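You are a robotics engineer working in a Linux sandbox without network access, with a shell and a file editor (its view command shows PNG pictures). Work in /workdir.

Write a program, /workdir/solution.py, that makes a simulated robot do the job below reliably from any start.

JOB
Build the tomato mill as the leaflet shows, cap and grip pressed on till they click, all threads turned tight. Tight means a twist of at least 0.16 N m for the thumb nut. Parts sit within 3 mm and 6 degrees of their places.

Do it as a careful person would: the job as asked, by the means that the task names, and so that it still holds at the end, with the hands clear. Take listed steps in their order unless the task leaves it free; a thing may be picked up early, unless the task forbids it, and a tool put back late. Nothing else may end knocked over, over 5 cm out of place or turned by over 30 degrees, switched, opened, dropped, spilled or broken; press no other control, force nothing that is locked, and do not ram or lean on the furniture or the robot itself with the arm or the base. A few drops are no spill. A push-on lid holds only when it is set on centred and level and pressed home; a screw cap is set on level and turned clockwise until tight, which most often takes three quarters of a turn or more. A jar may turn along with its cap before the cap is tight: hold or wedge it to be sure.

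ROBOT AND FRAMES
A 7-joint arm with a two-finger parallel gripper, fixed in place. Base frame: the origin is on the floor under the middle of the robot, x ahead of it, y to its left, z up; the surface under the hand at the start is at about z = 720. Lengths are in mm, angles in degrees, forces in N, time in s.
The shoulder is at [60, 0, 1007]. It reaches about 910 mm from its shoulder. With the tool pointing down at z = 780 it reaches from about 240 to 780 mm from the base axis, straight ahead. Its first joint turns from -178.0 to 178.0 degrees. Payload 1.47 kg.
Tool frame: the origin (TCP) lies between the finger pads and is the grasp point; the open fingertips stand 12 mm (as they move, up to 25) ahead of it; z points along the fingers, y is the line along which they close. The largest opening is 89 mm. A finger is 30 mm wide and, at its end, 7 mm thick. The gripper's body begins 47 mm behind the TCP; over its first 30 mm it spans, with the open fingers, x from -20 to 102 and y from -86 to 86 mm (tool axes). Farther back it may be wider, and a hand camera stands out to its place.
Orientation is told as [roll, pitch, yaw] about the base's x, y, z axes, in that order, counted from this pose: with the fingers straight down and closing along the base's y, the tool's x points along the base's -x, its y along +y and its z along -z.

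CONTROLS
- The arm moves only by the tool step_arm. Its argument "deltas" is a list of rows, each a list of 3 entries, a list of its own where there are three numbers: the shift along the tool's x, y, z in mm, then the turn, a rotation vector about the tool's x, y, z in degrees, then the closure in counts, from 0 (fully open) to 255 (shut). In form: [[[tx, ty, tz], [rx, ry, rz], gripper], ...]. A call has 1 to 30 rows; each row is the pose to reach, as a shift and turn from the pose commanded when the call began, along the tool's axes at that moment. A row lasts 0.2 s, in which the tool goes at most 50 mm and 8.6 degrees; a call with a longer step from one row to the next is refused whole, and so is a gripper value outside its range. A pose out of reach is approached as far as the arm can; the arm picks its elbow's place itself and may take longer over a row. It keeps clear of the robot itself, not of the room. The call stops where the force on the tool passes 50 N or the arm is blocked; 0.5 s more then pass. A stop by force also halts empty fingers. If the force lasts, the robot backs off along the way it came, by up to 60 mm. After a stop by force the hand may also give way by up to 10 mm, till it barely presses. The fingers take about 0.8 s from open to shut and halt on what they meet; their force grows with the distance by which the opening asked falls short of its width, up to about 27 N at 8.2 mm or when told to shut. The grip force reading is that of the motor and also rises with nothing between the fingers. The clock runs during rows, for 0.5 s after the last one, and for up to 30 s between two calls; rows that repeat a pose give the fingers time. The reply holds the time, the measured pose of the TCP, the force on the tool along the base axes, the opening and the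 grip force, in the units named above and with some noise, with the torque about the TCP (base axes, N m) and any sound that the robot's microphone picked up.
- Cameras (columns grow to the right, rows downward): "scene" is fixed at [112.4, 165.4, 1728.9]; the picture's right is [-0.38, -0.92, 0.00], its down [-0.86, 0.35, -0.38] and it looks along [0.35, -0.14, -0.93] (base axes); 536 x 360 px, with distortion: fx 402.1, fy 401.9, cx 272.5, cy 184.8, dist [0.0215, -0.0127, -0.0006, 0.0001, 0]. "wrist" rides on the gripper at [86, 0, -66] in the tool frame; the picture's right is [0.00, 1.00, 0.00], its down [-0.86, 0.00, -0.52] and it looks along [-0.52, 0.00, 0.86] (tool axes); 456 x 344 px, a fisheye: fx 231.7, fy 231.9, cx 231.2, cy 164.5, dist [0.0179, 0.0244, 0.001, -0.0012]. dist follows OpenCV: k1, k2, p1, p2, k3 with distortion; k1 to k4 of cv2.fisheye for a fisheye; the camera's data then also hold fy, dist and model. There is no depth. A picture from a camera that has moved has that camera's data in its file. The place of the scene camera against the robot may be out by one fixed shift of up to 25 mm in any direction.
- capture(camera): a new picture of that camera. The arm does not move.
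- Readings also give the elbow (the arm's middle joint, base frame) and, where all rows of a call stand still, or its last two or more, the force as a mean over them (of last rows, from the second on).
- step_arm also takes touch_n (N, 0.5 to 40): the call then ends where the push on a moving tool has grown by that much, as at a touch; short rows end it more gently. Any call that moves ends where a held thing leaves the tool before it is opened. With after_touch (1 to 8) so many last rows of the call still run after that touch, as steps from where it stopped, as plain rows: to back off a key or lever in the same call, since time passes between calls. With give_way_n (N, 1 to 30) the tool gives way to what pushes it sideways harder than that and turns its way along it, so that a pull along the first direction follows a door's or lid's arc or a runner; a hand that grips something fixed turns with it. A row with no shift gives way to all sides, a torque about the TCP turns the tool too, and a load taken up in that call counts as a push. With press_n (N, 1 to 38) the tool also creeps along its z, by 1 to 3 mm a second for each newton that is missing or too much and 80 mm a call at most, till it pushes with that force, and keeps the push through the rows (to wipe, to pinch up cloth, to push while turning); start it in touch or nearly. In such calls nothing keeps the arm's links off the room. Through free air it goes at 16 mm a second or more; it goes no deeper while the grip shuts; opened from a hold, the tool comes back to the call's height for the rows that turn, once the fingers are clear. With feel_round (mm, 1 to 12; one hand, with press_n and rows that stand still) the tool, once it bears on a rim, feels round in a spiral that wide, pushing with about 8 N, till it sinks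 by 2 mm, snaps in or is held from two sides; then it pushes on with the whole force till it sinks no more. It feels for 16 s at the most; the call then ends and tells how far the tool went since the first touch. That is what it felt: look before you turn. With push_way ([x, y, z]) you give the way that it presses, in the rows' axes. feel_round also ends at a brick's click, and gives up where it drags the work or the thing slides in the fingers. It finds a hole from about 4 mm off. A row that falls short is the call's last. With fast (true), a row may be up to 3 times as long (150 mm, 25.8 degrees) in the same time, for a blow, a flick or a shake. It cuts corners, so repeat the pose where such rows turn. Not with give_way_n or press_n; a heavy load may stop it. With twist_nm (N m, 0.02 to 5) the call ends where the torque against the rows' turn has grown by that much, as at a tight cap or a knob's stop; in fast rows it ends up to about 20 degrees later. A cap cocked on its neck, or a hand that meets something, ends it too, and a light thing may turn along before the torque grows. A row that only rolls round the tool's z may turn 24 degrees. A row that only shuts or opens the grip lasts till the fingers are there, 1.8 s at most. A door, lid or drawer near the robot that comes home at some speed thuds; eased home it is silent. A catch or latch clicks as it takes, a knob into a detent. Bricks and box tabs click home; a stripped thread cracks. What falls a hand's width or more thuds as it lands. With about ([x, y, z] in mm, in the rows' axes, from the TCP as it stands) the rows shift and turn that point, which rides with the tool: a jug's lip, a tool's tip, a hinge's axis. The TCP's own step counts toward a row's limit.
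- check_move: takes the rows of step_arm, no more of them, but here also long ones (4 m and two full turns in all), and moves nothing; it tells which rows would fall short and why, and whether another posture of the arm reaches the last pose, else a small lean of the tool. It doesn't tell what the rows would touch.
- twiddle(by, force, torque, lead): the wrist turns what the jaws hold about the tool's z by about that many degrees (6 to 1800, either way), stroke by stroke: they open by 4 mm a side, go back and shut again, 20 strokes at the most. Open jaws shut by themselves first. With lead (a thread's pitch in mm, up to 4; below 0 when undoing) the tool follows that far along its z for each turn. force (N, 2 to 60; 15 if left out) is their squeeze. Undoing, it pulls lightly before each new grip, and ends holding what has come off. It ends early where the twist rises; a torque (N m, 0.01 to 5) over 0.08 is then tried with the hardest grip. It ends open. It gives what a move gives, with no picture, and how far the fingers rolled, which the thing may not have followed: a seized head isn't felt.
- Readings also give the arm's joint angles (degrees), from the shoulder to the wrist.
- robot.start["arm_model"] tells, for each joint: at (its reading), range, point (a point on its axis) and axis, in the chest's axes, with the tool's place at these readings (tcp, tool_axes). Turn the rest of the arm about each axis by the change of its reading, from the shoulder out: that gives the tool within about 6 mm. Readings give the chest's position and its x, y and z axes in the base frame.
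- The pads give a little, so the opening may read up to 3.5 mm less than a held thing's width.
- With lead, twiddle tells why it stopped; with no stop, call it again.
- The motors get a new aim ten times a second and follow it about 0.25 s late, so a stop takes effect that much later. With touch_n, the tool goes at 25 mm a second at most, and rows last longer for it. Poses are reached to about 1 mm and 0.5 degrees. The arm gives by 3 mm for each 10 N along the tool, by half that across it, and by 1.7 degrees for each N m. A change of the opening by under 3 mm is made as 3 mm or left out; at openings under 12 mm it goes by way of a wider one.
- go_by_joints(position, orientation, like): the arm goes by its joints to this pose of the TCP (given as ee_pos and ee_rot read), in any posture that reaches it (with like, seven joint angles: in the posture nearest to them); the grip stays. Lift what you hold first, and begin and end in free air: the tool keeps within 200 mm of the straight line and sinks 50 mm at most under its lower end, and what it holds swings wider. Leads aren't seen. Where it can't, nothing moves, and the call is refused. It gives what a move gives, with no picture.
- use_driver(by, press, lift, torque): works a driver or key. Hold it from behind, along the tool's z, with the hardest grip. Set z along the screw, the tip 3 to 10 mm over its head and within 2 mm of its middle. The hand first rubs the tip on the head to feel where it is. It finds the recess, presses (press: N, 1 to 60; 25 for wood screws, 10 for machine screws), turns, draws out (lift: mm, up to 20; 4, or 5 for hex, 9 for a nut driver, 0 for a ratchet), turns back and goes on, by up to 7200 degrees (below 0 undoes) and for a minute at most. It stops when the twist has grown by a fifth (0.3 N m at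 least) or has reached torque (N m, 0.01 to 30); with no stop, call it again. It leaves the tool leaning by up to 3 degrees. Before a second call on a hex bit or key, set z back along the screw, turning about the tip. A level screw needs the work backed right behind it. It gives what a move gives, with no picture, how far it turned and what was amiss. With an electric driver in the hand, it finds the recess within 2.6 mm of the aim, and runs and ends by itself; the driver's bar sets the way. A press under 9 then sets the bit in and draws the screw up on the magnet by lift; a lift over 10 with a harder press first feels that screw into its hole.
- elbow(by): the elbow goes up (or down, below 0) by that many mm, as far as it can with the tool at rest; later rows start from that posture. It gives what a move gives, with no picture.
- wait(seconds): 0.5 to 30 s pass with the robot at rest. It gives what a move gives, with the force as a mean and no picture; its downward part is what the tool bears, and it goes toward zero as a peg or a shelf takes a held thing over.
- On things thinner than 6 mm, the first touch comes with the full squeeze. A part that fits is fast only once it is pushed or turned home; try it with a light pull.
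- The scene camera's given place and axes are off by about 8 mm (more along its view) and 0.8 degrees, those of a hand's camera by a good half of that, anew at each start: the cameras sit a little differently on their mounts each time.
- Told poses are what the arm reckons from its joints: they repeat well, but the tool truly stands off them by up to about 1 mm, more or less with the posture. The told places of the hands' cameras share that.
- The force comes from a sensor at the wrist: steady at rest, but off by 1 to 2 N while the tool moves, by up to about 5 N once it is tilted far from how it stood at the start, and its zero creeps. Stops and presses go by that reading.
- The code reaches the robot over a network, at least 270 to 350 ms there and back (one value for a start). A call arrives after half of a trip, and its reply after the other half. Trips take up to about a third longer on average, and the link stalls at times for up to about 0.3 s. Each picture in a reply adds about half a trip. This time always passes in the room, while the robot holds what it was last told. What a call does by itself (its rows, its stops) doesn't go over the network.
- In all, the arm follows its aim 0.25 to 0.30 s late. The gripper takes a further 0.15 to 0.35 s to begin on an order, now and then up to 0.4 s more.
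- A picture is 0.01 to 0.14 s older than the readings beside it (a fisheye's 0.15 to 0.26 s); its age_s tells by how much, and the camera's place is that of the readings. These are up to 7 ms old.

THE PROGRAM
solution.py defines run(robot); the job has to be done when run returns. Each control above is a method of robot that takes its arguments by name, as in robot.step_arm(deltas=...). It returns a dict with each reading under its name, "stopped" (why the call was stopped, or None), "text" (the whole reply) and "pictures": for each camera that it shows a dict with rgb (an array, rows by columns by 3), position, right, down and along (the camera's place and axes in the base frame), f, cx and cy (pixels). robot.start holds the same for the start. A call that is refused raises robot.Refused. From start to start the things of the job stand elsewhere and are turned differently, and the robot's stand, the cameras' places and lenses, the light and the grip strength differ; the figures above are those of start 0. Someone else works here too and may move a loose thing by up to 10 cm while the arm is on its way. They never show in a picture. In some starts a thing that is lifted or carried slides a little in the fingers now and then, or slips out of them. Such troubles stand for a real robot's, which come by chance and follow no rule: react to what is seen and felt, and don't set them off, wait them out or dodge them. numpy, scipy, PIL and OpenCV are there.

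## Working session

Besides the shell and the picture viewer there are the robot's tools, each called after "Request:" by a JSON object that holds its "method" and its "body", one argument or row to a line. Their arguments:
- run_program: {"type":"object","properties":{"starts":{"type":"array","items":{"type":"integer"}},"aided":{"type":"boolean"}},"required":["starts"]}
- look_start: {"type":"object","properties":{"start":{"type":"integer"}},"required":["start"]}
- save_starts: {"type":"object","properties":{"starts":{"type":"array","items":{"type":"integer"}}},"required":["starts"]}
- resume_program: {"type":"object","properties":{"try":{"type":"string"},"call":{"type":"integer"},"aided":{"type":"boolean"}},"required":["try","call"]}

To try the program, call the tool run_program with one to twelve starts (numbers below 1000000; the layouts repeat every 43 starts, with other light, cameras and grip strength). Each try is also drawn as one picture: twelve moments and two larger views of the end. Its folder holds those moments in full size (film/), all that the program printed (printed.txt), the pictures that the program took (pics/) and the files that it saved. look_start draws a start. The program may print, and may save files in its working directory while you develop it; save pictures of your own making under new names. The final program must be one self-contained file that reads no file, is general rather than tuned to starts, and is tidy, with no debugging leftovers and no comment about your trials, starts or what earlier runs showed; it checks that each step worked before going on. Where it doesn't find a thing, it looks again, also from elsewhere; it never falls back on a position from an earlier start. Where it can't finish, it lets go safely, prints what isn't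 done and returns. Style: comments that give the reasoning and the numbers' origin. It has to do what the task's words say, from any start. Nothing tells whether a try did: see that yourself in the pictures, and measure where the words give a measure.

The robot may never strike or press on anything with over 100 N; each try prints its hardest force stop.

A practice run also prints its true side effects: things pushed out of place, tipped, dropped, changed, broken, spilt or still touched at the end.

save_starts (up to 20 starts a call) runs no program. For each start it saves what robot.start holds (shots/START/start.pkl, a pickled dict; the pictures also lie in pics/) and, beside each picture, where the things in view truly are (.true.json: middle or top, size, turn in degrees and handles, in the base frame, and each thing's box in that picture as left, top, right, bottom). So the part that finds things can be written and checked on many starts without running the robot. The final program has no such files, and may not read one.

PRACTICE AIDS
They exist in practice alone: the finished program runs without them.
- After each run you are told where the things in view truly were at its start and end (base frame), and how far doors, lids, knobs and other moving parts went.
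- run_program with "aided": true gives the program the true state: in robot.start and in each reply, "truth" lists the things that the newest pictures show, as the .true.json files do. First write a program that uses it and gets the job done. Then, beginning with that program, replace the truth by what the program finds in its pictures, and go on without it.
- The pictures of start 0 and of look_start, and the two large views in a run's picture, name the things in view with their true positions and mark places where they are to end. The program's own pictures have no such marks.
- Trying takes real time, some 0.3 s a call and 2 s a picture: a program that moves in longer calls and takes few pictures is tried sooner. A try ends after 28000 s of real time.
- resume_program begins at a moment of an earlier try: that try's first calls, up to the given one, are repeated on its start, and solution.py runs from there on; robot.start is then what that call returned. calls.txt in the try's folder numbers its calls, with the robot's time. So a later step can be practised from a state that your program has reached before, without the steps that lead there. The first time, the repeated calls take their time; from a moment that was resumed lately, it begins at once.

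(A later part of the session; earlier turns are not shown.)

```bash
cd /workdir/dev; cat src/50_view.py
```

```text
# ---------------------------------------------------------------- pictures

def tint(rgb):
    """log(red/green), log(blue/green) and log brightness: shade moves only the last."""
    r, g, b = np.moveaxis(np.log(rgb.astype(np.float32) + 4), -1, 0)
    return np.stack([r - g, b - g, (r + g + b) / 3], -1)


# Tints against white, as measured on the parts: the palest and the deepest hue,
# the scatter about the line between them, and the least and greatest brightness.
GREEN = (-0.28, -0.09), (-0.60, -0.17), 0.06, -1.8, 0.1
RED = (0.70, 0.05), (1.90, 0.00), 0.16, -2.2, 0.2
STEEL = (-0.03, 0.05), (-0.09, 0.10), 0.04, -0.6, 0.7
COLOURS = {
    'stand': GREEN, 'bar': GREEN, 'hopper': RED, 'cap': RED, 'sieve': STEEL, 'paddle': STEEL, 'crank': STEEL,
    'bowl': ((0.00, -0.03), (0.03, -0.08), 0.03, -0.7, 0.5),
    'bush': ((0.00, 0.00), (0.02, -0.03), 0.04, -0.55, 0.7),
    'weight': ((-0.27, 0.32), (-0.95, 0.70), 0.09, -1.8, 0.3),
    'sleeve': ((0.44, -0.52), (0.85, -1.35), 0.11, -1.9, 0.3),
    'nut': ((0.08, -0.50), (0.26, -1.45), 0.10, -2.1, 0.5),
    'grip': ((0.19, -0.25), (0.26, -0.35), 0.05, -0.62, 0.3),
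    'board': ((-0.08, 0.11), (-0.14, 0.18), 0.04, -1.3, -0.6),
    'leaflet': ((0.00, 0.00), (-0.01, 0.01), 0.08, -0.9, 0.2),
}


def sample(image, uv, how=cv2.INTER_LINEAR):
    grid = np.float32(uv).reshape(len(uv), -1, 2)
    return cv2.remap(image, grid, None, how).reshape(uv.shape[:-1] + image.shape[2:])


class Camera:
    """The wrist camera: its fisheye lens, its place on the hand, and what white looks like to it."""

    def __init__(self, picture, tool):
        self.focal, self.centre = np.array([picture['f'], picture['fy']]), np.array([picture['cx'], picture['cy']])
        self.dist, self.size = np.array(picture['dist'], float), np.array(picture['rgb'].shape[1::-1])
        axes = Rotation.from_matrix(np.array([picture[k] for k in ('right', 'down', 'along')]).T).as_matrix()
        self.mount = tool.inverse() @ Pose(picture['position'], axes)
        self.white = np.zeros(3, np.float32)

    def project(self, local):
        off = np.maximum(np.hypot(local[..., 0], local[..., 1]), 1e-9)
        angle = np.arctan2(off, local[..., 2])
        scale = angle * np.polyval(np.r_[self.dist[::-1], 1], angle ** 2) / off
        return local[..., :2] * scale[..., None] * self.focal + self.centre

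    def frames(self, uv, border=5):
        """Inside the picture? Its corners, beyond 1.1 radians from the middle, are black."""
        return (np.abs(uv - self.size / 2) < self.size / 2 - border).all(-1) & (norm((uv - self.centre) / self.focal) < 1.1)

    def balance(self, views):
        """White is the paper under the work: the brightest pixels, but for those that may be overexposed."""
        tints = np.vstack([view.tint[:200:3, ::3].reshape(-1, 3) for view in views])
        pale = tints[:, 2] - np.abs(tints[:, :2]).max(1)
        low, high = np.percentile(pale, (94, 97))
        self.white = np.median(tints[(pale >= low) & (pale <= high)], axis=0)


class View:
    """A picture, with where the hand was and how far it was open."""

    def __init__(self, camera, rgb, tool, width):
        self.camera, self.tool, self.width = camera, tool, width
        self.load = []      # what the hand held then, once that is known
        self.lab = cv2.cvtColor(np.float32(rgb) / 255, cv2.COLOR_RGB2Lab) * np.float32([2.55, 1.5, 1.5])
        self.tint = tint(cv2.GaussianBlur(np.float32(rgb), (0, 0), 0.7))
        self.likeness = functools.cache(self.likeness)

    @property
    def pose(self):
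        return self.tool @ self.camera.mount

    def project(self, points):
        return self.camera.project(self.pose.local(points))

    def likeness(self, colour, shade=0.0):
        """For each pixel, 0 to 1: how well it matches the colour, which may be darker by `shade`."""
        pale, deep, scatter, darkest, brightest = (np.float32(c) for c in colour)
        t = self.tint - self.camera.white
        hue, span = t[..., :2] - pale, deep - pale
        off = norm(hue - np.clip(hue @ span / (span @ span), 0, 1)[..., None] * span)
        lit = np.minimum(t[..., 2] - darkest + shade, brightest - t[..., 2])
        return np.exp(-0.5 * (off / scatter) ** 2) * np.clip(0.5 + lit / 0.3, 0, 1)

    def blank(self, mask, solids, pose):
        """Set the mask to 0 where these solids are in the picture."""
        eye = pose.local(self.pose.p)
        for solid in solids:
            points = self.pose.local(pose(np.vstack([points for points, _ in solid.edges(eye, 8)])))
            if (ahead := points[:, 2] > 0).any():
                cv2.fillConvexPoly(mask, cv2.convexHull(np.int32(self.camera.project(points[ahead]))), 0)
        return mask

    def free(self):
        """1 where the hand is not in the picture."""
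        mask = self.blank(np.ones(self.lab.shape[:2], np.float32), hand_shape(round(self.width)).solids[:-2], self.tool)
        return cv2.erode(mask, np.ones((9, 9)))

    def unexplained(self, things, colour):
        """1 where the picture shows neither the hand, a part that is known already, nor a known thing of this colour."""
        mask = self.free.copy()
        for thing in things + self.load:
            if thing.kind in COUNT or thing.kind == 'stand' and colour is GREEN:
                self.blank(mask, thing.shape.solids, thing.pose)
        return mask

    def sees(self, thing, local, others):
        """Which of these points of the thing are hidden neither by itself, the hand nor other things?"""
        points, eye = thing.pose(local), self.pose.p
        seen = self.camera.frames(self.project(points))
        starts = points + unit(eye - points)
        screens = [(thing.shape, thing.pose, -0.15), (hand_shape(round(self.width)), self.tool, 0.6)]
        screens += [(t.shape, t.pose, 0.3) for t in others + self.load if t is not thing]
        for shape, pose, margin in screens:
            if seen.any():
                seen[seen] = ~shape.blocks(pose.local(starts[seen]), pose.local(eye), margin)
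        return seen

    def outline(self, thing, others):
        """The visible edges of the thing, in its own frame: points some 4 pixels apart, and tangents."""
        step = max(norm(thing.middle - self.pose.p) / 60, thing.shape.radius / 30)
        points, tangents = thing.shape.edges(thing.pose.local(self.pose.p), step)
        seen = self.sees(thing, points, others)
        points, tangents = points[seen], tangents[seen]
        apart = np.unique(np.round(self.project(thing.pose(points)) / 2.5), axis=0, return_index=True)[1]
        return points[apart], tangents[apart]

    def match(self, thing, outline, reach):
        """Look across each edge point for the picture's edge, up to `reach` pixels off.

        Gives the points, how many pixels each edge lies off, how clear it is (0 to 1),
        and how many pixels a point would go that way per mm of shift.
        """
        points = thing.pose(outline[0])
        uv = self.project(points)
        slopes = np.stack([self.project(points + 0.1 * e) - uv for e in np.eye(3)], -1) / 0.1
        along = unit(np.einsum('nij,nj->ni', slopes, outline[1] @ thing.pose.R.T))
        across = along[:, ::-1] * [1, -1]
        offsets = np.arange(-reach - 2, reach + 2.1, 0.5)
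        comb = uv[:, None] + across[:, None] * offsets[:, None]
        profile = sum(sample(self.lab, comb + k * along[:, None], cv2.INTER_CUBIC) for k in (-1, 0, 1)) / 3
        contrast = norm(profile[:, 2:] - profile[:, :-2])
        before, here, after = contrast[:, 2:-4], contrast[:, 3:-3], contrast[:, 4:-2]
        merit = (here >= before) * (here > after) * np.sqrt(here) * np.exp(-(offsets[4:-4] / reach) ** 2)
        like = sample(self.likeness(COLOURS[thing.kind]), comb)
        merit *= 0.35 + np.maximum(like[:, :-8], like[:, 8:])     # the thing's own edge has its colour beside it
        best = np.arange(len(uv)), merit.argmax(1)
        a, b, c = before[best], here[best], after[best]
        off = offsets[4:-4][best[1]] + np.clip(0.25 * (a - c) / np.minimum(a - 2 * b + c, -1e-6), -0.5, 0.5)
        clear = np.clip((b - 3) / 10, 0, 1) * (merit[best] > 0)
        return points, off, clear, np.einsum('ni,nij->nj', across, slopes)


# How far a thing may be from where it is thought: mm along x, y, z and degrees about them.
LEVEL = (20, 20, 0.01, 0.01, 0.01, 20)
FLAT = (20, 20, 0.3, 0.2, 0.2, 20)
FREE = (20, 20, 20, 30, 30, 30)


def fit(groups, views, others, spread=FREE, reaches=(8, 5, 3, 2, 1.5), axes=None, about=None, calibrate=False):
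    """Move each group of things, as one body, till its edges lie on those in the pictures.

    Robust Gauss-Newton, with a search that narrows from round to round. `spread` counts along
    `axes` and about the point `about`. With `calibrate` the camera's mount is found too.
    """
    axes = np.eye(3) if axes is None else axes
    camera, count = views[0].camera, len(groups)
    stiffness = np.r_[np.tile(1 / np.square(spread), count), np.full(6, 0.01 if calibrate else 1e12)]
    gone, pivots = np.zeros(6 * count + 6), [(g[0].middle if about is None else about).copy() for g in groups]
    members = [(k, thing, view) for k, group in enumerate(groups) for thing in group for view in views]
    for n, reach in enumerate(reaches):
        if n % 2 == 0:
            outlines = [view.outline(thing, others) for _, thing, view in members]
        found = []
        for (k, thing, view), outline in zip(members, outlines):
            if len(outline[0]):
                points, off, clear, slope = view.match(thing, outline, reach)
                J, eye = np.zeros((len(off), len(gone))), view.pose
                J[:, -6:] = -np.c_[slope @ eye.R, np.radians(np.cross(points - eye.p, slope)) @ eye.R]
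                J[:, 6 * k:6 * k + 6] = np.c_[slope @ axes, np.radians(np.cross(points - pivots[k], slope)) @ axes]
                found.append((J, off, clear))
        if not found:
            return
        J, off, clear = (np.concatenate(f) for f in zip(*found))
        move = np.zeros(len(gone))
        for scale in np.geomspace(2 * reach, max(0.8, reach / 2), 6):
            weight = clear / (1 + ((off - J @ move) / scale) ** 2) ** 2
            move = np.linalg.solve((J.T * weight) @ J + np.diag(stiffness), (J.T * weight) @ off - stiffness * gone)
        gone += move
        camera.mount = camera.mount @ Pose(move[-6:-3], turn(move[-3:]))
        for group, pivot, (shift, spin) in zip(groups, pivots, move.reshape(-1, 2, 3) @ axes.T):
            for thing in group:
                thing.pose = thing.pose.turned(turn(spin), pivot).shifted(shift)
            pivot += shift


def edge_agreement(thing, views, others):
    """0 to 1: how well the pictures bear out the thing's edges."""
    marks = [np.zeros(5)]
    for view in views:
        outline = view.outline(thing, others)
        if len(outline[0]):
            _, off, clear, slope = view.match(thing, outline, 3)
            marks.append(clear * np.exp(-0.5 * (off / (0.8 + 0.3 * norm(slope))) ** 2))
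    return np.concatenate(marks).mean()


def agreement(thing, views, others):
    """0 to 1: how well the pictures bear out the thing's edges and its colour."""
    colours = [np.zeros(1)]
    for view in views:
        skin = thing.shape.coat[view.sees(thing, thing.shape.coat, others)]
        if len(skin):
            shade = 0.4 if norm(view.pose.p - thing.middle) < 280 else 0.0     # from close by, the hand takes the light
            colours.append(sample(view.likeness(COLOURS[thing.kind], shade), view.project(thing.pose(skin))))
    return edge_agreement(thing, views, others) * np.sqrt(np.concatenate(colours).mean())


def wrong_end(thing, views):
    """Is the dark mouth of a cap or grip at the end that was taken for the closed one?"""
    ring, doubt = [turn(Z * a)[:, 0] * 6.5 for a in range(0, 360, 30)], 0.0
    for view, (z, side) in itertools.product(views, ((0, -1), (2 * thing.shape.middle[2], 1))):
        facing = side * unit(view.pose.p - thing.pose(Z * z)) @ thing.pose.axis
        if facing > 0.15:
            light = sample(view.tint, view.project(thing.pose(np.vstack([0 * X, ring]) + Z * z)))[:, 2]
            # A mouth is a good 0.4 darker in log brightness than the face round it, a closed end not at all.
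            doubt += side * facing * (min(np.median(light[1:]) - light[0], 0.6) - 0.2)
    return doubt > 0


def footprint(thing, cell):
    """A filter for the thing's shape from above: it gives 1 where the colour fills it and no more."""
    skin = thing.pose(thing.shape.skin(cell)) - thing.middle
    band, size = round((5 + thing.shape.radius / 10) / cell), round(thing.shape.radius / cell)
    inside = np.zeros((2 * (size + band) + 3,) * 2, np.float32)
    if thing.kind == 'leaflet':     # it leans: only its foot is near the table
        skin = skin[skin[:, 2] < skin[:, 2].min() + 50]
    inside[tuple((np.round(skin[:, :2] / cell).astype(int) + len(inside) // 2).T)] = 1
    inside = cv2.morphologyEx(inside, cv2.MORPH_CLOSE, np.ones((3, 3)))
    around = cv2.dilate(inside, cv2.getStructuringElement(cv2.MORPH_ELLIPSE, (2 * band + 1,) * 2)) - inside
    if thing.kind == 'leaflet':
        around[:, round(skin[:, 1].max() / cell) + len(inside) // 2:] = 0
    return inside / inside.sum() - around / around.sum()


def sightings(kind, views, others, centre, radius, count, yaws):
    """The likeliest places for a thing: its colour is mapped onto the table and searched for its footprint."""
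    shape = SHAPES[kind]
    cell = np.clip(shape.radius / 22, 2, 6)
    side = np.arange(-radius - shape.radius, radius + shape.radius, cell)
    grid = np.stack(np.meshgrid(centre[0] + side, centre[1] + side, [TABLE + SEEN_AT.get(kind, 20)], indexing='ij'), -1)
    grid = grid[:, :, 0]
    total, weights = np.zeros(grid.shape[:2], np.float32), np.full(grid.shape[:2], 1e-6, np.float32)
    for view in views:
        uv = view.project(grid)
        weight = view.camera.frames(uv) * sample(view.unexplained(others, COLOURS[kind]), uv) * (400 / norm(grid - view.pose.p)) ** 8
        total += weight * sample(view.likeness(COLOURS[kind]), uv)
        weights += weight
    colour, poses, answers = total / weights, [], []
    if kind == 'leaflet':       # unlike the plain paper on the table, it is a patchwork of white and print
        share = cv2.GaussianBlur(colour, (0, 0), 1.2)
        colour = 4 * share * (1 - share)
    for lean in RESTS.get(kind, [np.eye(3)]):
        mask = footprint(Thing(kind, Pose(R=lean)), cell)
        for yaw in yaws or range(0, PERIOD.get(kind, 1), 6 if shape.radius > 100 else 20):
            spin = cv2.getRotationMatrix2D((len(mask) // 2,) * 2, yaw, 1)
            answers.append(cv2.filter2D(colour, -1, cv2.warpAffine(mask, spin, mask.shape)))
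            poses.append(turn(Z * yaw) @ lean)
    # Within 240 mm of the base there is only the robot's own stand. Parts are likeliest on and near the boards.
    answer = np.max(answers, axis=0) * (norm(grid[..., :2] - centre[:2]) < radius) * (norm(grid[..., :2]) > 240)
    if kind in COUNT and (plates := [t.shape.box.distance(t.pose.local(grid)) for t in others if t.kind in ('stand', 'board')]):
        answer /= 1 + (np.maximum(np.min(plates, axis=0), 0) / 250) ** 2
    for other in others:
        if other.kind not in ('stand', 'board') or other.kind == kind:
            answer[other.shape.box.distance(other.pose.local(grid)) < (15 if other.kind == 'leaflet' else 1)] = 0
    for _ in range(count):
        at = np.unravel_index(answer.argmax(), answer.shape)
        if answer[at] < 0.12:
            return
        R = poses[np.argmax([a[at] for a in answers])]
        yield rested(kind, R, grid[at], TABLE if kind in ('stand', 'board', 'leaflet') else BOARD), answer[at]
        answer[norm(grid - grid[at]) < 0.9 * shape.radius] = 0


def rested(kind, R, place, floor):
    """A thing turned by R, with its middle over `place` and its lowest point at `floor`."""
    shape = SHAPES[kind]
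    return Thing(kind, Pose([*(place - R @ shape.middle)[:2], floor - (shape.skin(4) @ R[2]).min()], R))


def nearest(views, thing, count):
    """The views that show the thing from closest by."""
    shown = [v for v in views if v.camera.frames(uv := v.project(thing.middle[None]), 12)[0] and sample(v.free, uv)[0]]
    return sorted(shown or views, key=lambda v: norm(v.pose.p - thing.middle))[:count]


def postures(thing):
    """Ways in which the thing might be turned where it is."""
    R = thing.pose.R
    yaw = turn(Z * heading(R[:, 2 if thing.kind in SMALL else 0]))
    if thing.kind == 'paddle':
        return [R @ turn(Z * a) for a in range(0, 360, 40)]
    if thing.kind == 'crank':
        return [R] + [yaw @ turn(Z * a) @ turn(X * b) for a in (0, 180) for b in (0, 90, -90)]
    if thing.kind in SMALL:
        leans = [(0, 0), (0, 180)] + [(a, 90) for a in range(0, 360, 45)] + [(a, 40) for a in range(0, 360, 60)]
        return [R, R @ turn(Y * 180)] + [yaw @ turn(Z * a) @ turn(Y * b) for a, b in leans]
    return [R]


def float_height(thing, others):
    """How far the thing is above the table, the boards or the stand's plate."""
    points = thing.pose(thing.shape.skin(4))
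    floor = np.full(len(points), TABLE)
    for other in others:
        if other.kind in ('board', 'stand') and thing.kind not in ('board', 'stand', 'leaflet'):
            floor[(np.abs(other.pose.local(points)[:, :2]) < other.shape.box.half[:2] - 2).all(1)] = BOARD
    return (points[:, 2] - floor).min()


def unsupported(thing, others):
    """How far the thing is from resting on the floor under it or on another part."""
    afloat = float_height(thing, others)
    if afloat < 3:
        return abs(afloat)
    under = thing.pose(thing.shape.skin(4))
    under = under[under[:, 2] < thing.middle[2]]
    return min([afloat] + [abs(t.distance(under, afloat)) for t in others if t.kind in COUNT or t.kind == 'stand'])


def settle(thing, views, others, rounds, spread=FREE, turns=postures):
    """The pose near the thing's that the pictures bear out best, and its agreement with them.

    A fit only finds the nearest match, so it starts from every posture, and in later
    rounds again from the best place so far and from small jolts of the best poses.
    """
    def guess(middle, R):
        return Thing(thing.kind, Pose(middle - R @ thing.shape.middle, R))

    random, ranked, others = np.random.default_rng(0), [], [t for t in others if t is not thing]
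    jolt = np.minimum(np.array(spread) / 3, [3] * 3 + [200 / thing.shape.radius] * 3)
    for _ in range(rounds):
        best = ranked[0][0] if ranked else thing
        guesses = [guess(best.middle, R) for R in turns(best)]
        for (parent, _), _ in itertools.product(ranked[:2], range(3)):
            shift, spin = random.normal(0, jolt).reshape(2, 3)
            guesses.append(guess(parent.middle + shift, turn(spin) @ parent.pose.R))
        for one in guesses:
            fit([[one]], views, others, spread, (9, 6, 4, 3, 2))
            ranked.append((one, agreement(one, views, others) / (1 + max(unsupported(one, others) - 3, 0) / 12)))
        ranked.sort(key=lambda pair: -pair[1])
    return ranked[0]


def identify(kind, views, others, centre, radius, yaws=None):
    """Things of this kind that the pictures may show round `centre`, each with its agreement, the likeliest first."""
    spread = FLAT if kind in ('stand', 'board', 'leaflet') else (20, 20, 10, 10, 10, 30)
    turns = postures if kind in ('paddle', 'crank', 'grip') else lambda thing: [thing.pose.R]
    found = []
    for thing, answer in sightings(kind, views, others, centre, radius, 6 if kind == 'grip' else 4, yaws):
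        if found and answer < 0.6 * found[0][2]:
            break
        thing, score = settle(thing, nearest(views, thing, 3), others, 2, spread, turns)
        if not any(t.kind == kind and norm(t.middle - thing.middle) < thing.shape.radius / 2 for t in others):
            found.append((thing, score, answer))
    return [entry[:2] for entry in sorted(found, key=lambda entry: -entry[1] * np.sqrt(entry[2]))]
```

```bash
cd /workdir/dev; cat src/10_geom.py src/20_solids.py src/30_parts.py
```

```text
import contextlib
import functools
import itertools
from typing import NamedTuple

import cv2
import numpy as np
from scipy.spatial import KDTree
from scipy.spatial.transform import Rotation

X, Y, Z = np.eye(3)
DOWN = np.diag([-1.0, 1.0, -1.0])   # the tool's axes at roll = pitch = yaw = 0


class Trouble(Exception):
    """A step did not work out; the caller may try it again."""


# ---------------------------------------------------------------- geometry

def norm(v):
    return np.linalg.norm(v, axis=-1)


def unit(v):
    v = np.asarray(v, float)
    return v / np.maximum(norm(v), 1e-12)[..., None]


def turn(vector):
    """Rotation matrix of a rotation vector in degrees."""
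    return cv2.Rodrigues(np.radians(np.asarray(vector, float)))[0]


def turn_of(matrix):
    return Rotation.from_matrix(matrix).as_rotvec(degrees=True)


def angle_between(a, b):
    return np.degrees(np.arctan2(norm(np.cross(a, b)), np.dot(a, b)))


def swing(a, b):
    """The smallest rotation that takes direction a to direction b."""
    axis = np.cross(a, b)
    if norm(axis) < 1e-9:
        axis = np.cross(a, X if abs(a[0]) < 0.9 else Y)
    return turn(unit(axis) * angle_between(a, b))


def heading(v):
    return np.degrees(np.arctan2(v[1], v[0]))


def wrap(angle, period=360.0):
    return (angle + period / 2) % period - period / 2


class Pose:
    """A rigid placement; a @ b chains two, a(points) places points."""

    def __init__(self, p=(0, 0, 0), R=None):
        self.p = np.array(p, float)
        self.R = np.eye(3) if R is None else np.array(R, float)

    def __matmul__(self, other):
        return Pose(self(other.p), self.R @ other.R)

    def __call__(self, points):
        return np.asarray(points, float) @ self.R.T + self.p

    def local(self, points):
        return (np.asarray(points, float) - self.p) @ self.R

    def inverse(self):
        return Pose(-self.p @ self.R, self.R.T)

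    def shifted(self, shift):
        return Pose(self.p + shift, self.R)

    def turned(self, R, about=None):
        about = self.p if about is None else about
        return Pose(about + R @ (self.p - about), R @ self.R)

    @property
    def axis(self):
        return self.R[:, 2]

    @property
    def tilt(self):
        return angle_between(self.axis, Z)

    @property
    def yaw(self):
        return heading((swing(self.axis, Z) @ self.R)[:, 0])


def upright(p, yaw=0.0):
    return Pose(p, turn(Z * yaw))


def twist(a, b):
    """The angle by which two poses are turned against each other."""
    return norm(turn_of(a.R.T @ b.R))


def between(a, b, share):
    return Pose(a.p + (b.p - a.p) * share, a.R @ turn(turn_of(a.R.T @ b.R) * share))


# ---------------------------------------------------------------- solids
# Each solid tells the signed distance of points from it, and its edges as seen
# from an eye: curves, each as (points, tangents), sampled about `step` mm apart.

def line(a, b, step):
    a, b = np.asarray(a, float), np.asarray(b, float)
    n = max(1, round(norm(b - a) / step))
    return a + np.outer((np.arange(n) + 0.5) / n, b - a), np.tile(unit(b - a), (n, 1))


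class Box:
    def __init__(self, x, y, z):
        low, high = np.array([x, y, z], float).T
        self.middle, self.half = (low + high) / 2, np.abs(high - low) / 2

    def distance(self, points):
        q = np.abs(points - self.middle) - self.half
        return norm(np.maximum(q, 0)) + np.minimum(q.max(-1), 0)

    def edges(self, eye, step):
        for k, signs in itertools.product(range(3), itertools.product((-1, 1), repeat=2)):
            ends = [self.middle + self.half * np.insert(signs, k, s) for s in (-1, 1)]
            yield line(*ends, step)


class Lathe:
    """The outline [(radius, z), ...], a closed polygon, spun round a line along z."""

    def __init__(self, outline, x=0.0):
        self.outline = np.array(outline, float)
        self.origin = X * x
        self.middle = self.origin + Z * (self.outline[:, 1].min() + self.outline[:, 1].max()) / 2
        self.half = np.array([self.outline[:, 0].max()] * 2 + [np.ptp(self.outline[:, 1]) / 2])
        self.sides = [(a, b) for a, b in zip(self.outline, np.roll(self.outline, -1, 0)) if a[0] or b[0]]

    def distance(self, points):
        r, z = np.hypot(points[..., 0] - self.origin[0], points[..., 1]), points[..., 2]
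        square, inside = np.full(r.shape, np.inf), np.zeros(r.shape, bool)
        for (r0, z0), (r1, z1) in self.sides:
            dr, dz, u, v = r1 - r0, z1 - z0, r - r0, z - z0
            t = np.clip((u * dr + v * dz) / (dr * dr + dz * dz), 0, 1)
            square = np.minimum(square, (u - t * dr) ** 2 + (v - t * dz) ** 2)
            if dz:
                inside ^= ((z0 > z) != (z1 > z)) & (u < v * dr / dz)
        return np.where(inside, -1, 1) * np.sqrt(square)

    def edges(self, eye, step):
        eye = eye - self.origin
        for r, z in self.outline[self.outline[:, 0] > 0]:
            a = np.linspace(0, 2 * np.pi, max(12, 4 * round(1.6 * r / step)), endpoint=False)
            yield (self.origin + np.c_[r * np.cos(a), r * np.sin(a), z + 0 * a],
                   np.c_[-np.sin(a), np.cos(a), 0 * a])
        for (r0, z0), (r1, z1) in self.sides:
            # A cone's outline lies where its surface is tangent to the line of sight.
            if abs(z1 - z0) > 2.5:
                cosine = (r0 + (r1 - r0) * (eye[2] - z0) / (z1 - z0)) / max(norm(eye[:2]), 1e-6)
                for side in (-1, 1) if abs(cosine) < 1 else ():
                    a = np.arctan2(eye[1], eye[0]) + side * np.arccos(cosine)
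                    out = np.array([np.cos(a), np.sin(a), 0])
                    yield line(self.origin + out * r0 + Z * z0, self.origin + out * r1 + Z * z1, step)


def rod(radius, bottom, top, x=0.0):
    return Lathe([(0, bottom), (radius, bottom), (radius, top), (0, top)], x)


class Blade:
    """The paddle's blade: a 2 mm sheet that winds from one azimuth and height to another."""

    def __init__(self, radius, start, end, low, high):
        self.radius, self.start, self.span = radius, np.radians(start), np.radians(end - start)
        self.low, self.rise = low, high - low
        self.middle, self.half = Z * (low + high) / 2, np.array([radius, radius, abs(self.rise) / 2 + 2])

    def at(self, share, r):
        a = self.start + share * self.span
        return np.stack([r * np.cos(a), r * np.sin(a), self.low + share * self.rise], -1)

    def distance(self, points):
        r = np.hypot(points[..., 0], points[..., 1])
        a = np.arctan2(points[..., 1], points[..., 0])
        share = np.clip(0.5 + wrap(a - self.start - self.span / 2, 2 * np.pi) / self.span, 0, 1)
        return norm(points + Z - self.at(share, np.minimum(r, self.radius))) - 1

    def edges(self, eye, step):
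        share = np.linspace(0, 1, round(abs(self.span) * self.radius / step))
        rim = self.at(share, self.radius)
        yield rim, unit(np.gradient(rim, axis=0))
        for end in np.array([0.0, 1.0]):
            yield line(self.at(end, 12), self.at(end, self.radius), step)


class Shape:
    """The union of some solids, less some holes."""

    def __init__(self, solids, holes=()):
        self.solids, self.holes = list(solids), list(holes)
        low = np.min([s.middle - s.half for s in solids], axis=0)
        high = np.max([s.middle + s.half for s in solids], axis=0)
        self.box = Box(*zip(low, high))
        self.middle, self.radius = self.box.middle, norm(self.box.half)

    def distance(self, points):
        d = np.min([s.distance(points) for s in self.solids], axis=0)
        for hole in self.holes:
            d = np.maximum(d, -hole.distance(points))
        return d

    def edges(self, eye, step):
        curves = [c for s in self.solids + self.holes for c in s.edges(eye, step)]
        points, tangents = (np.vstack(c) for c in zip(*curves))
        on_surface = np.abs(self.distance(points)) < 0.45
        return points[on_surface], tangents[on_surface]

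    @functools.cache
    def skin(self, step):
        """Points spread over the surface, about `step` mm apart."""
        axes = [np.arange(m - h - step / 2, m + h + step, step) for m, h in zip(self.middle, self.box.half)]
        grid = np.stack(np.meshgrid(*axes), -1).reshape(-1, 3)
        grid = grid[np.abs(self.distance(grid)) < 0.6 * step]
        slope = np.stack([self.distance(grid + e) - self.distance(grid - e) for e in 0.1 * np.eye(3)], -1)
        grid -= unit(slope) * self.distance(grid)[:, None]
        return np.vstack([grid, self.edges(self.middle, step)[0]])

    def coat(self):
        """Surface points well away from the edges, where a picture shows the thing's own colour."""
        step = max(2.0, self.radius / 12)
        points = self.skin(step)
        away = KDTree(self.edges(self.middle, step / 2)[0]).query(points)[0]
        return points[away > min(step, np.percentile(away, 75))]

    def blocks(self, starts, ends, margin=0.0):
        """Which of these straight lines pass through the shape (grown by margin)?"""
        starts, ends = np.broadcast_arrays(starts, ends)
        length, way = norm(ends - starts), unit(ends - starts)
        with np.errstate(divide='ignore', invalid='ignore'):
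            cuts = [(self.middle + s * (self.box.half + max(margin, 0) + 0.5) - starts) / way for s in (-1, 1)]
        t = np.maximum(np.nanmax(np.minimum(*cuts), axis=1), 0)
        last = np.minimum(np.nanmin(np.maximum(*cuts), axis=1), length)
        hit, live = np.zeros(len(t), bool), np.flatnonzero(t < last)
        while len(live):
            d = self.distance(starts[live] + way[live] * t[live, None]) - margin
            hit[live] = d < 0
            t[live] += np.maximum(d, 0.8)
            live = live[(d >= 0) & (t[live] < last[live])]
        return hit


# ---------------------------------------------------------------- the kit
# Sizes (mm) are those of the parts, measured in close pictures. Each part's
# origin is under its middle as it stands in the mill, z up.

TABLE = 720.0     # the surface under the hand
BOARD = 730.0     # the top of the two boards on which the parts are laid out
POST = 92.0       # the posts stand this far to either side of the mill's axis


def post(x):
    return Lathe([(0, 10), (9, 10), (9, 117), (4, 117), (4, 174.5), (3, 176.5), (0, 176.5)], x)


def tube(bore, radius, height):
    return Shape([Lathe([(bore, 0), (radius, 0), (radius, height), (bore, height)])])


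SHAPES = {
    'stand': Shape([Box((-110, 110), (-70, 70), (0, 10)), post(-POST), post(POST),
                    Lathe([(42.5, 10), (46.5, 10), (46.5, 14.5), (42.5, 14.5)])]),
    'bowl': Shape([Lathe([(0, 0), (39, 0), (52, 25), (57, 50.5), (54, 50.5), (35.5, 4), (0, 4)])]),
    'hopper': Shape([Lathe([(43, 0), (53, 0), (53, 3), (69.7, 55.5), (66, 55.5), (49.5, 3), (43, 3)]),
                     Box((68, 106), (-13, 13), (50, 65.6)), Box((-106, -68), (-13, 13), (50, 65.6))],
                    [rod(4.6, 49.8, 65.8, x) for x in (-POST, POST)]),
    'sieve': Shape([Lathe([(0, 0), (48.5, 0), (48.5, 3), (6, 3), (6, 22.5), (0, 22.5)])]),
    'paddle': Shape([Lathe([(6.5, 0), (11, 0), (11, 34), (5, 34), (5, 101), (0, 101), (0, 21), (6.5, 21)]),
                     Box((-3.2, 3.2), (-3.2, 3.2), (101, 115)), rod(2.6, 115, 124.6), Blade(44, 0, 330, 30.5, 3.5)]),
    'weight': tube(5.4, 20, 16),
    'sleeve': tube(4.5, 10, 20),
    'bar': Shape([Box((-106, 106), (-15, 15), (0, 10))],
                 [rod(4.6, -0.2, 10.2, -POST), rod(4.6, -0.2, 10.2, POST), rod(8.5, -0.2, 10.2)]),
    'bush': Shape([Lathe([(5.3, 0), (8, 0), (8, 10), (13, 10), (13, 20), (5.3, 20)])]),
    'nut': Shape([Lathe([(4.2, 0), (8.3, 0), (8.3, 4), (14, 4), (14, 15), (4.2, 15)])]),
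    'crank': Shape([Box((-10, 10), (-10, 10), (0, 12.4)), Box((10, 68), (-7.8, 7.8), (0.3, 8.2)), rod(4, 8.2, 33.4, 60)],
                   [Box((-3.55, 3.55), (-3.55, 3.55), (-0.2, 12.6))]),
    'cap': Shape([Lathe([(3, 0), (9.4, 0), (9.4, 12.8), (6.5, 16), (0, 16), (0, 10), (3, 10)])]),
    'grip': Shape([Lathe([(4.1, 0), (11, 0), (11, 35), (8, 38), (0, 38), (0, 27), (4.1, 27)])]),
    'peg': Shape([rod(6, 0, 17)]),
    'board': Shape([Box((-135, 135), (-160, 160), (0, 10))]),
    'leaflet': Shape([Box((-210, 210), (0, 297), (-3, 0))]),
}

# How many there are of each part; in this order they are looked for, the easiest first.
COUNT = {'hopper': 1, 'bowl': 1, 'paddle': 1, 'sieve': 1, 'bar': 1, 'weight': 1,
         'sleeve': 2, 'nut': 2, 'cap': 1, 'bush': 1, 'crank': 1, 'grip': 1}
SMALL = ('weight', 'sleeve', 'bush', 'nut', 'cap', 'grip')    # round, and can lie any way up
REVERSIBLE = ('weight', 'sleeve', 'bar')                      # the same either way up
# After this turn about the vertical a thing at rest looks the same again; the others are round.
PERIOD = {'stand': 180, 'hopper': 180, 'bar': 180, 'board': 180, 'grip': 180, 'paddle': 360, 'crank': 360}
# Ways to lie, where the footprint depends on it; the leaflet leans at 63 degrees.
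RESTS = {'grip': [turn(Y * 90), turn(Y * 0)], 'crank': [turn(X * a) for a in (0, 90)], 'leaflet': [turn(X * 63)]}
# Height over the table of what shows of a thing from above; 20 for the small parts.
SEEN_AT = {'stand': 10, 'board': 10, 'sieve': 12, 'hopper': 50, 'bowl': 50, 'paddle': 28}


class Thing:
    def __init__(self, kind, pose):
        self.kind, self.shape, self.pose = kind, SHAPES[kind], pose

    @property
    def middle(self):
        return self.pose(self.shape.middle)

    def turn_over(self):
        self.pose = self.pose @ Pose().turned(turn(X * 180), self.shape.middle)

    def distance(self, points, within=60.0):
        """Least distance of these points from the thing, or `within` if that is less."""
        local = self.pose.local(points)
        local = local[(np.abs(local - self.shape.middle) < self.shape.box.half + within).all(1)]
        return self.shape.distance(local).min(initial=within)
```

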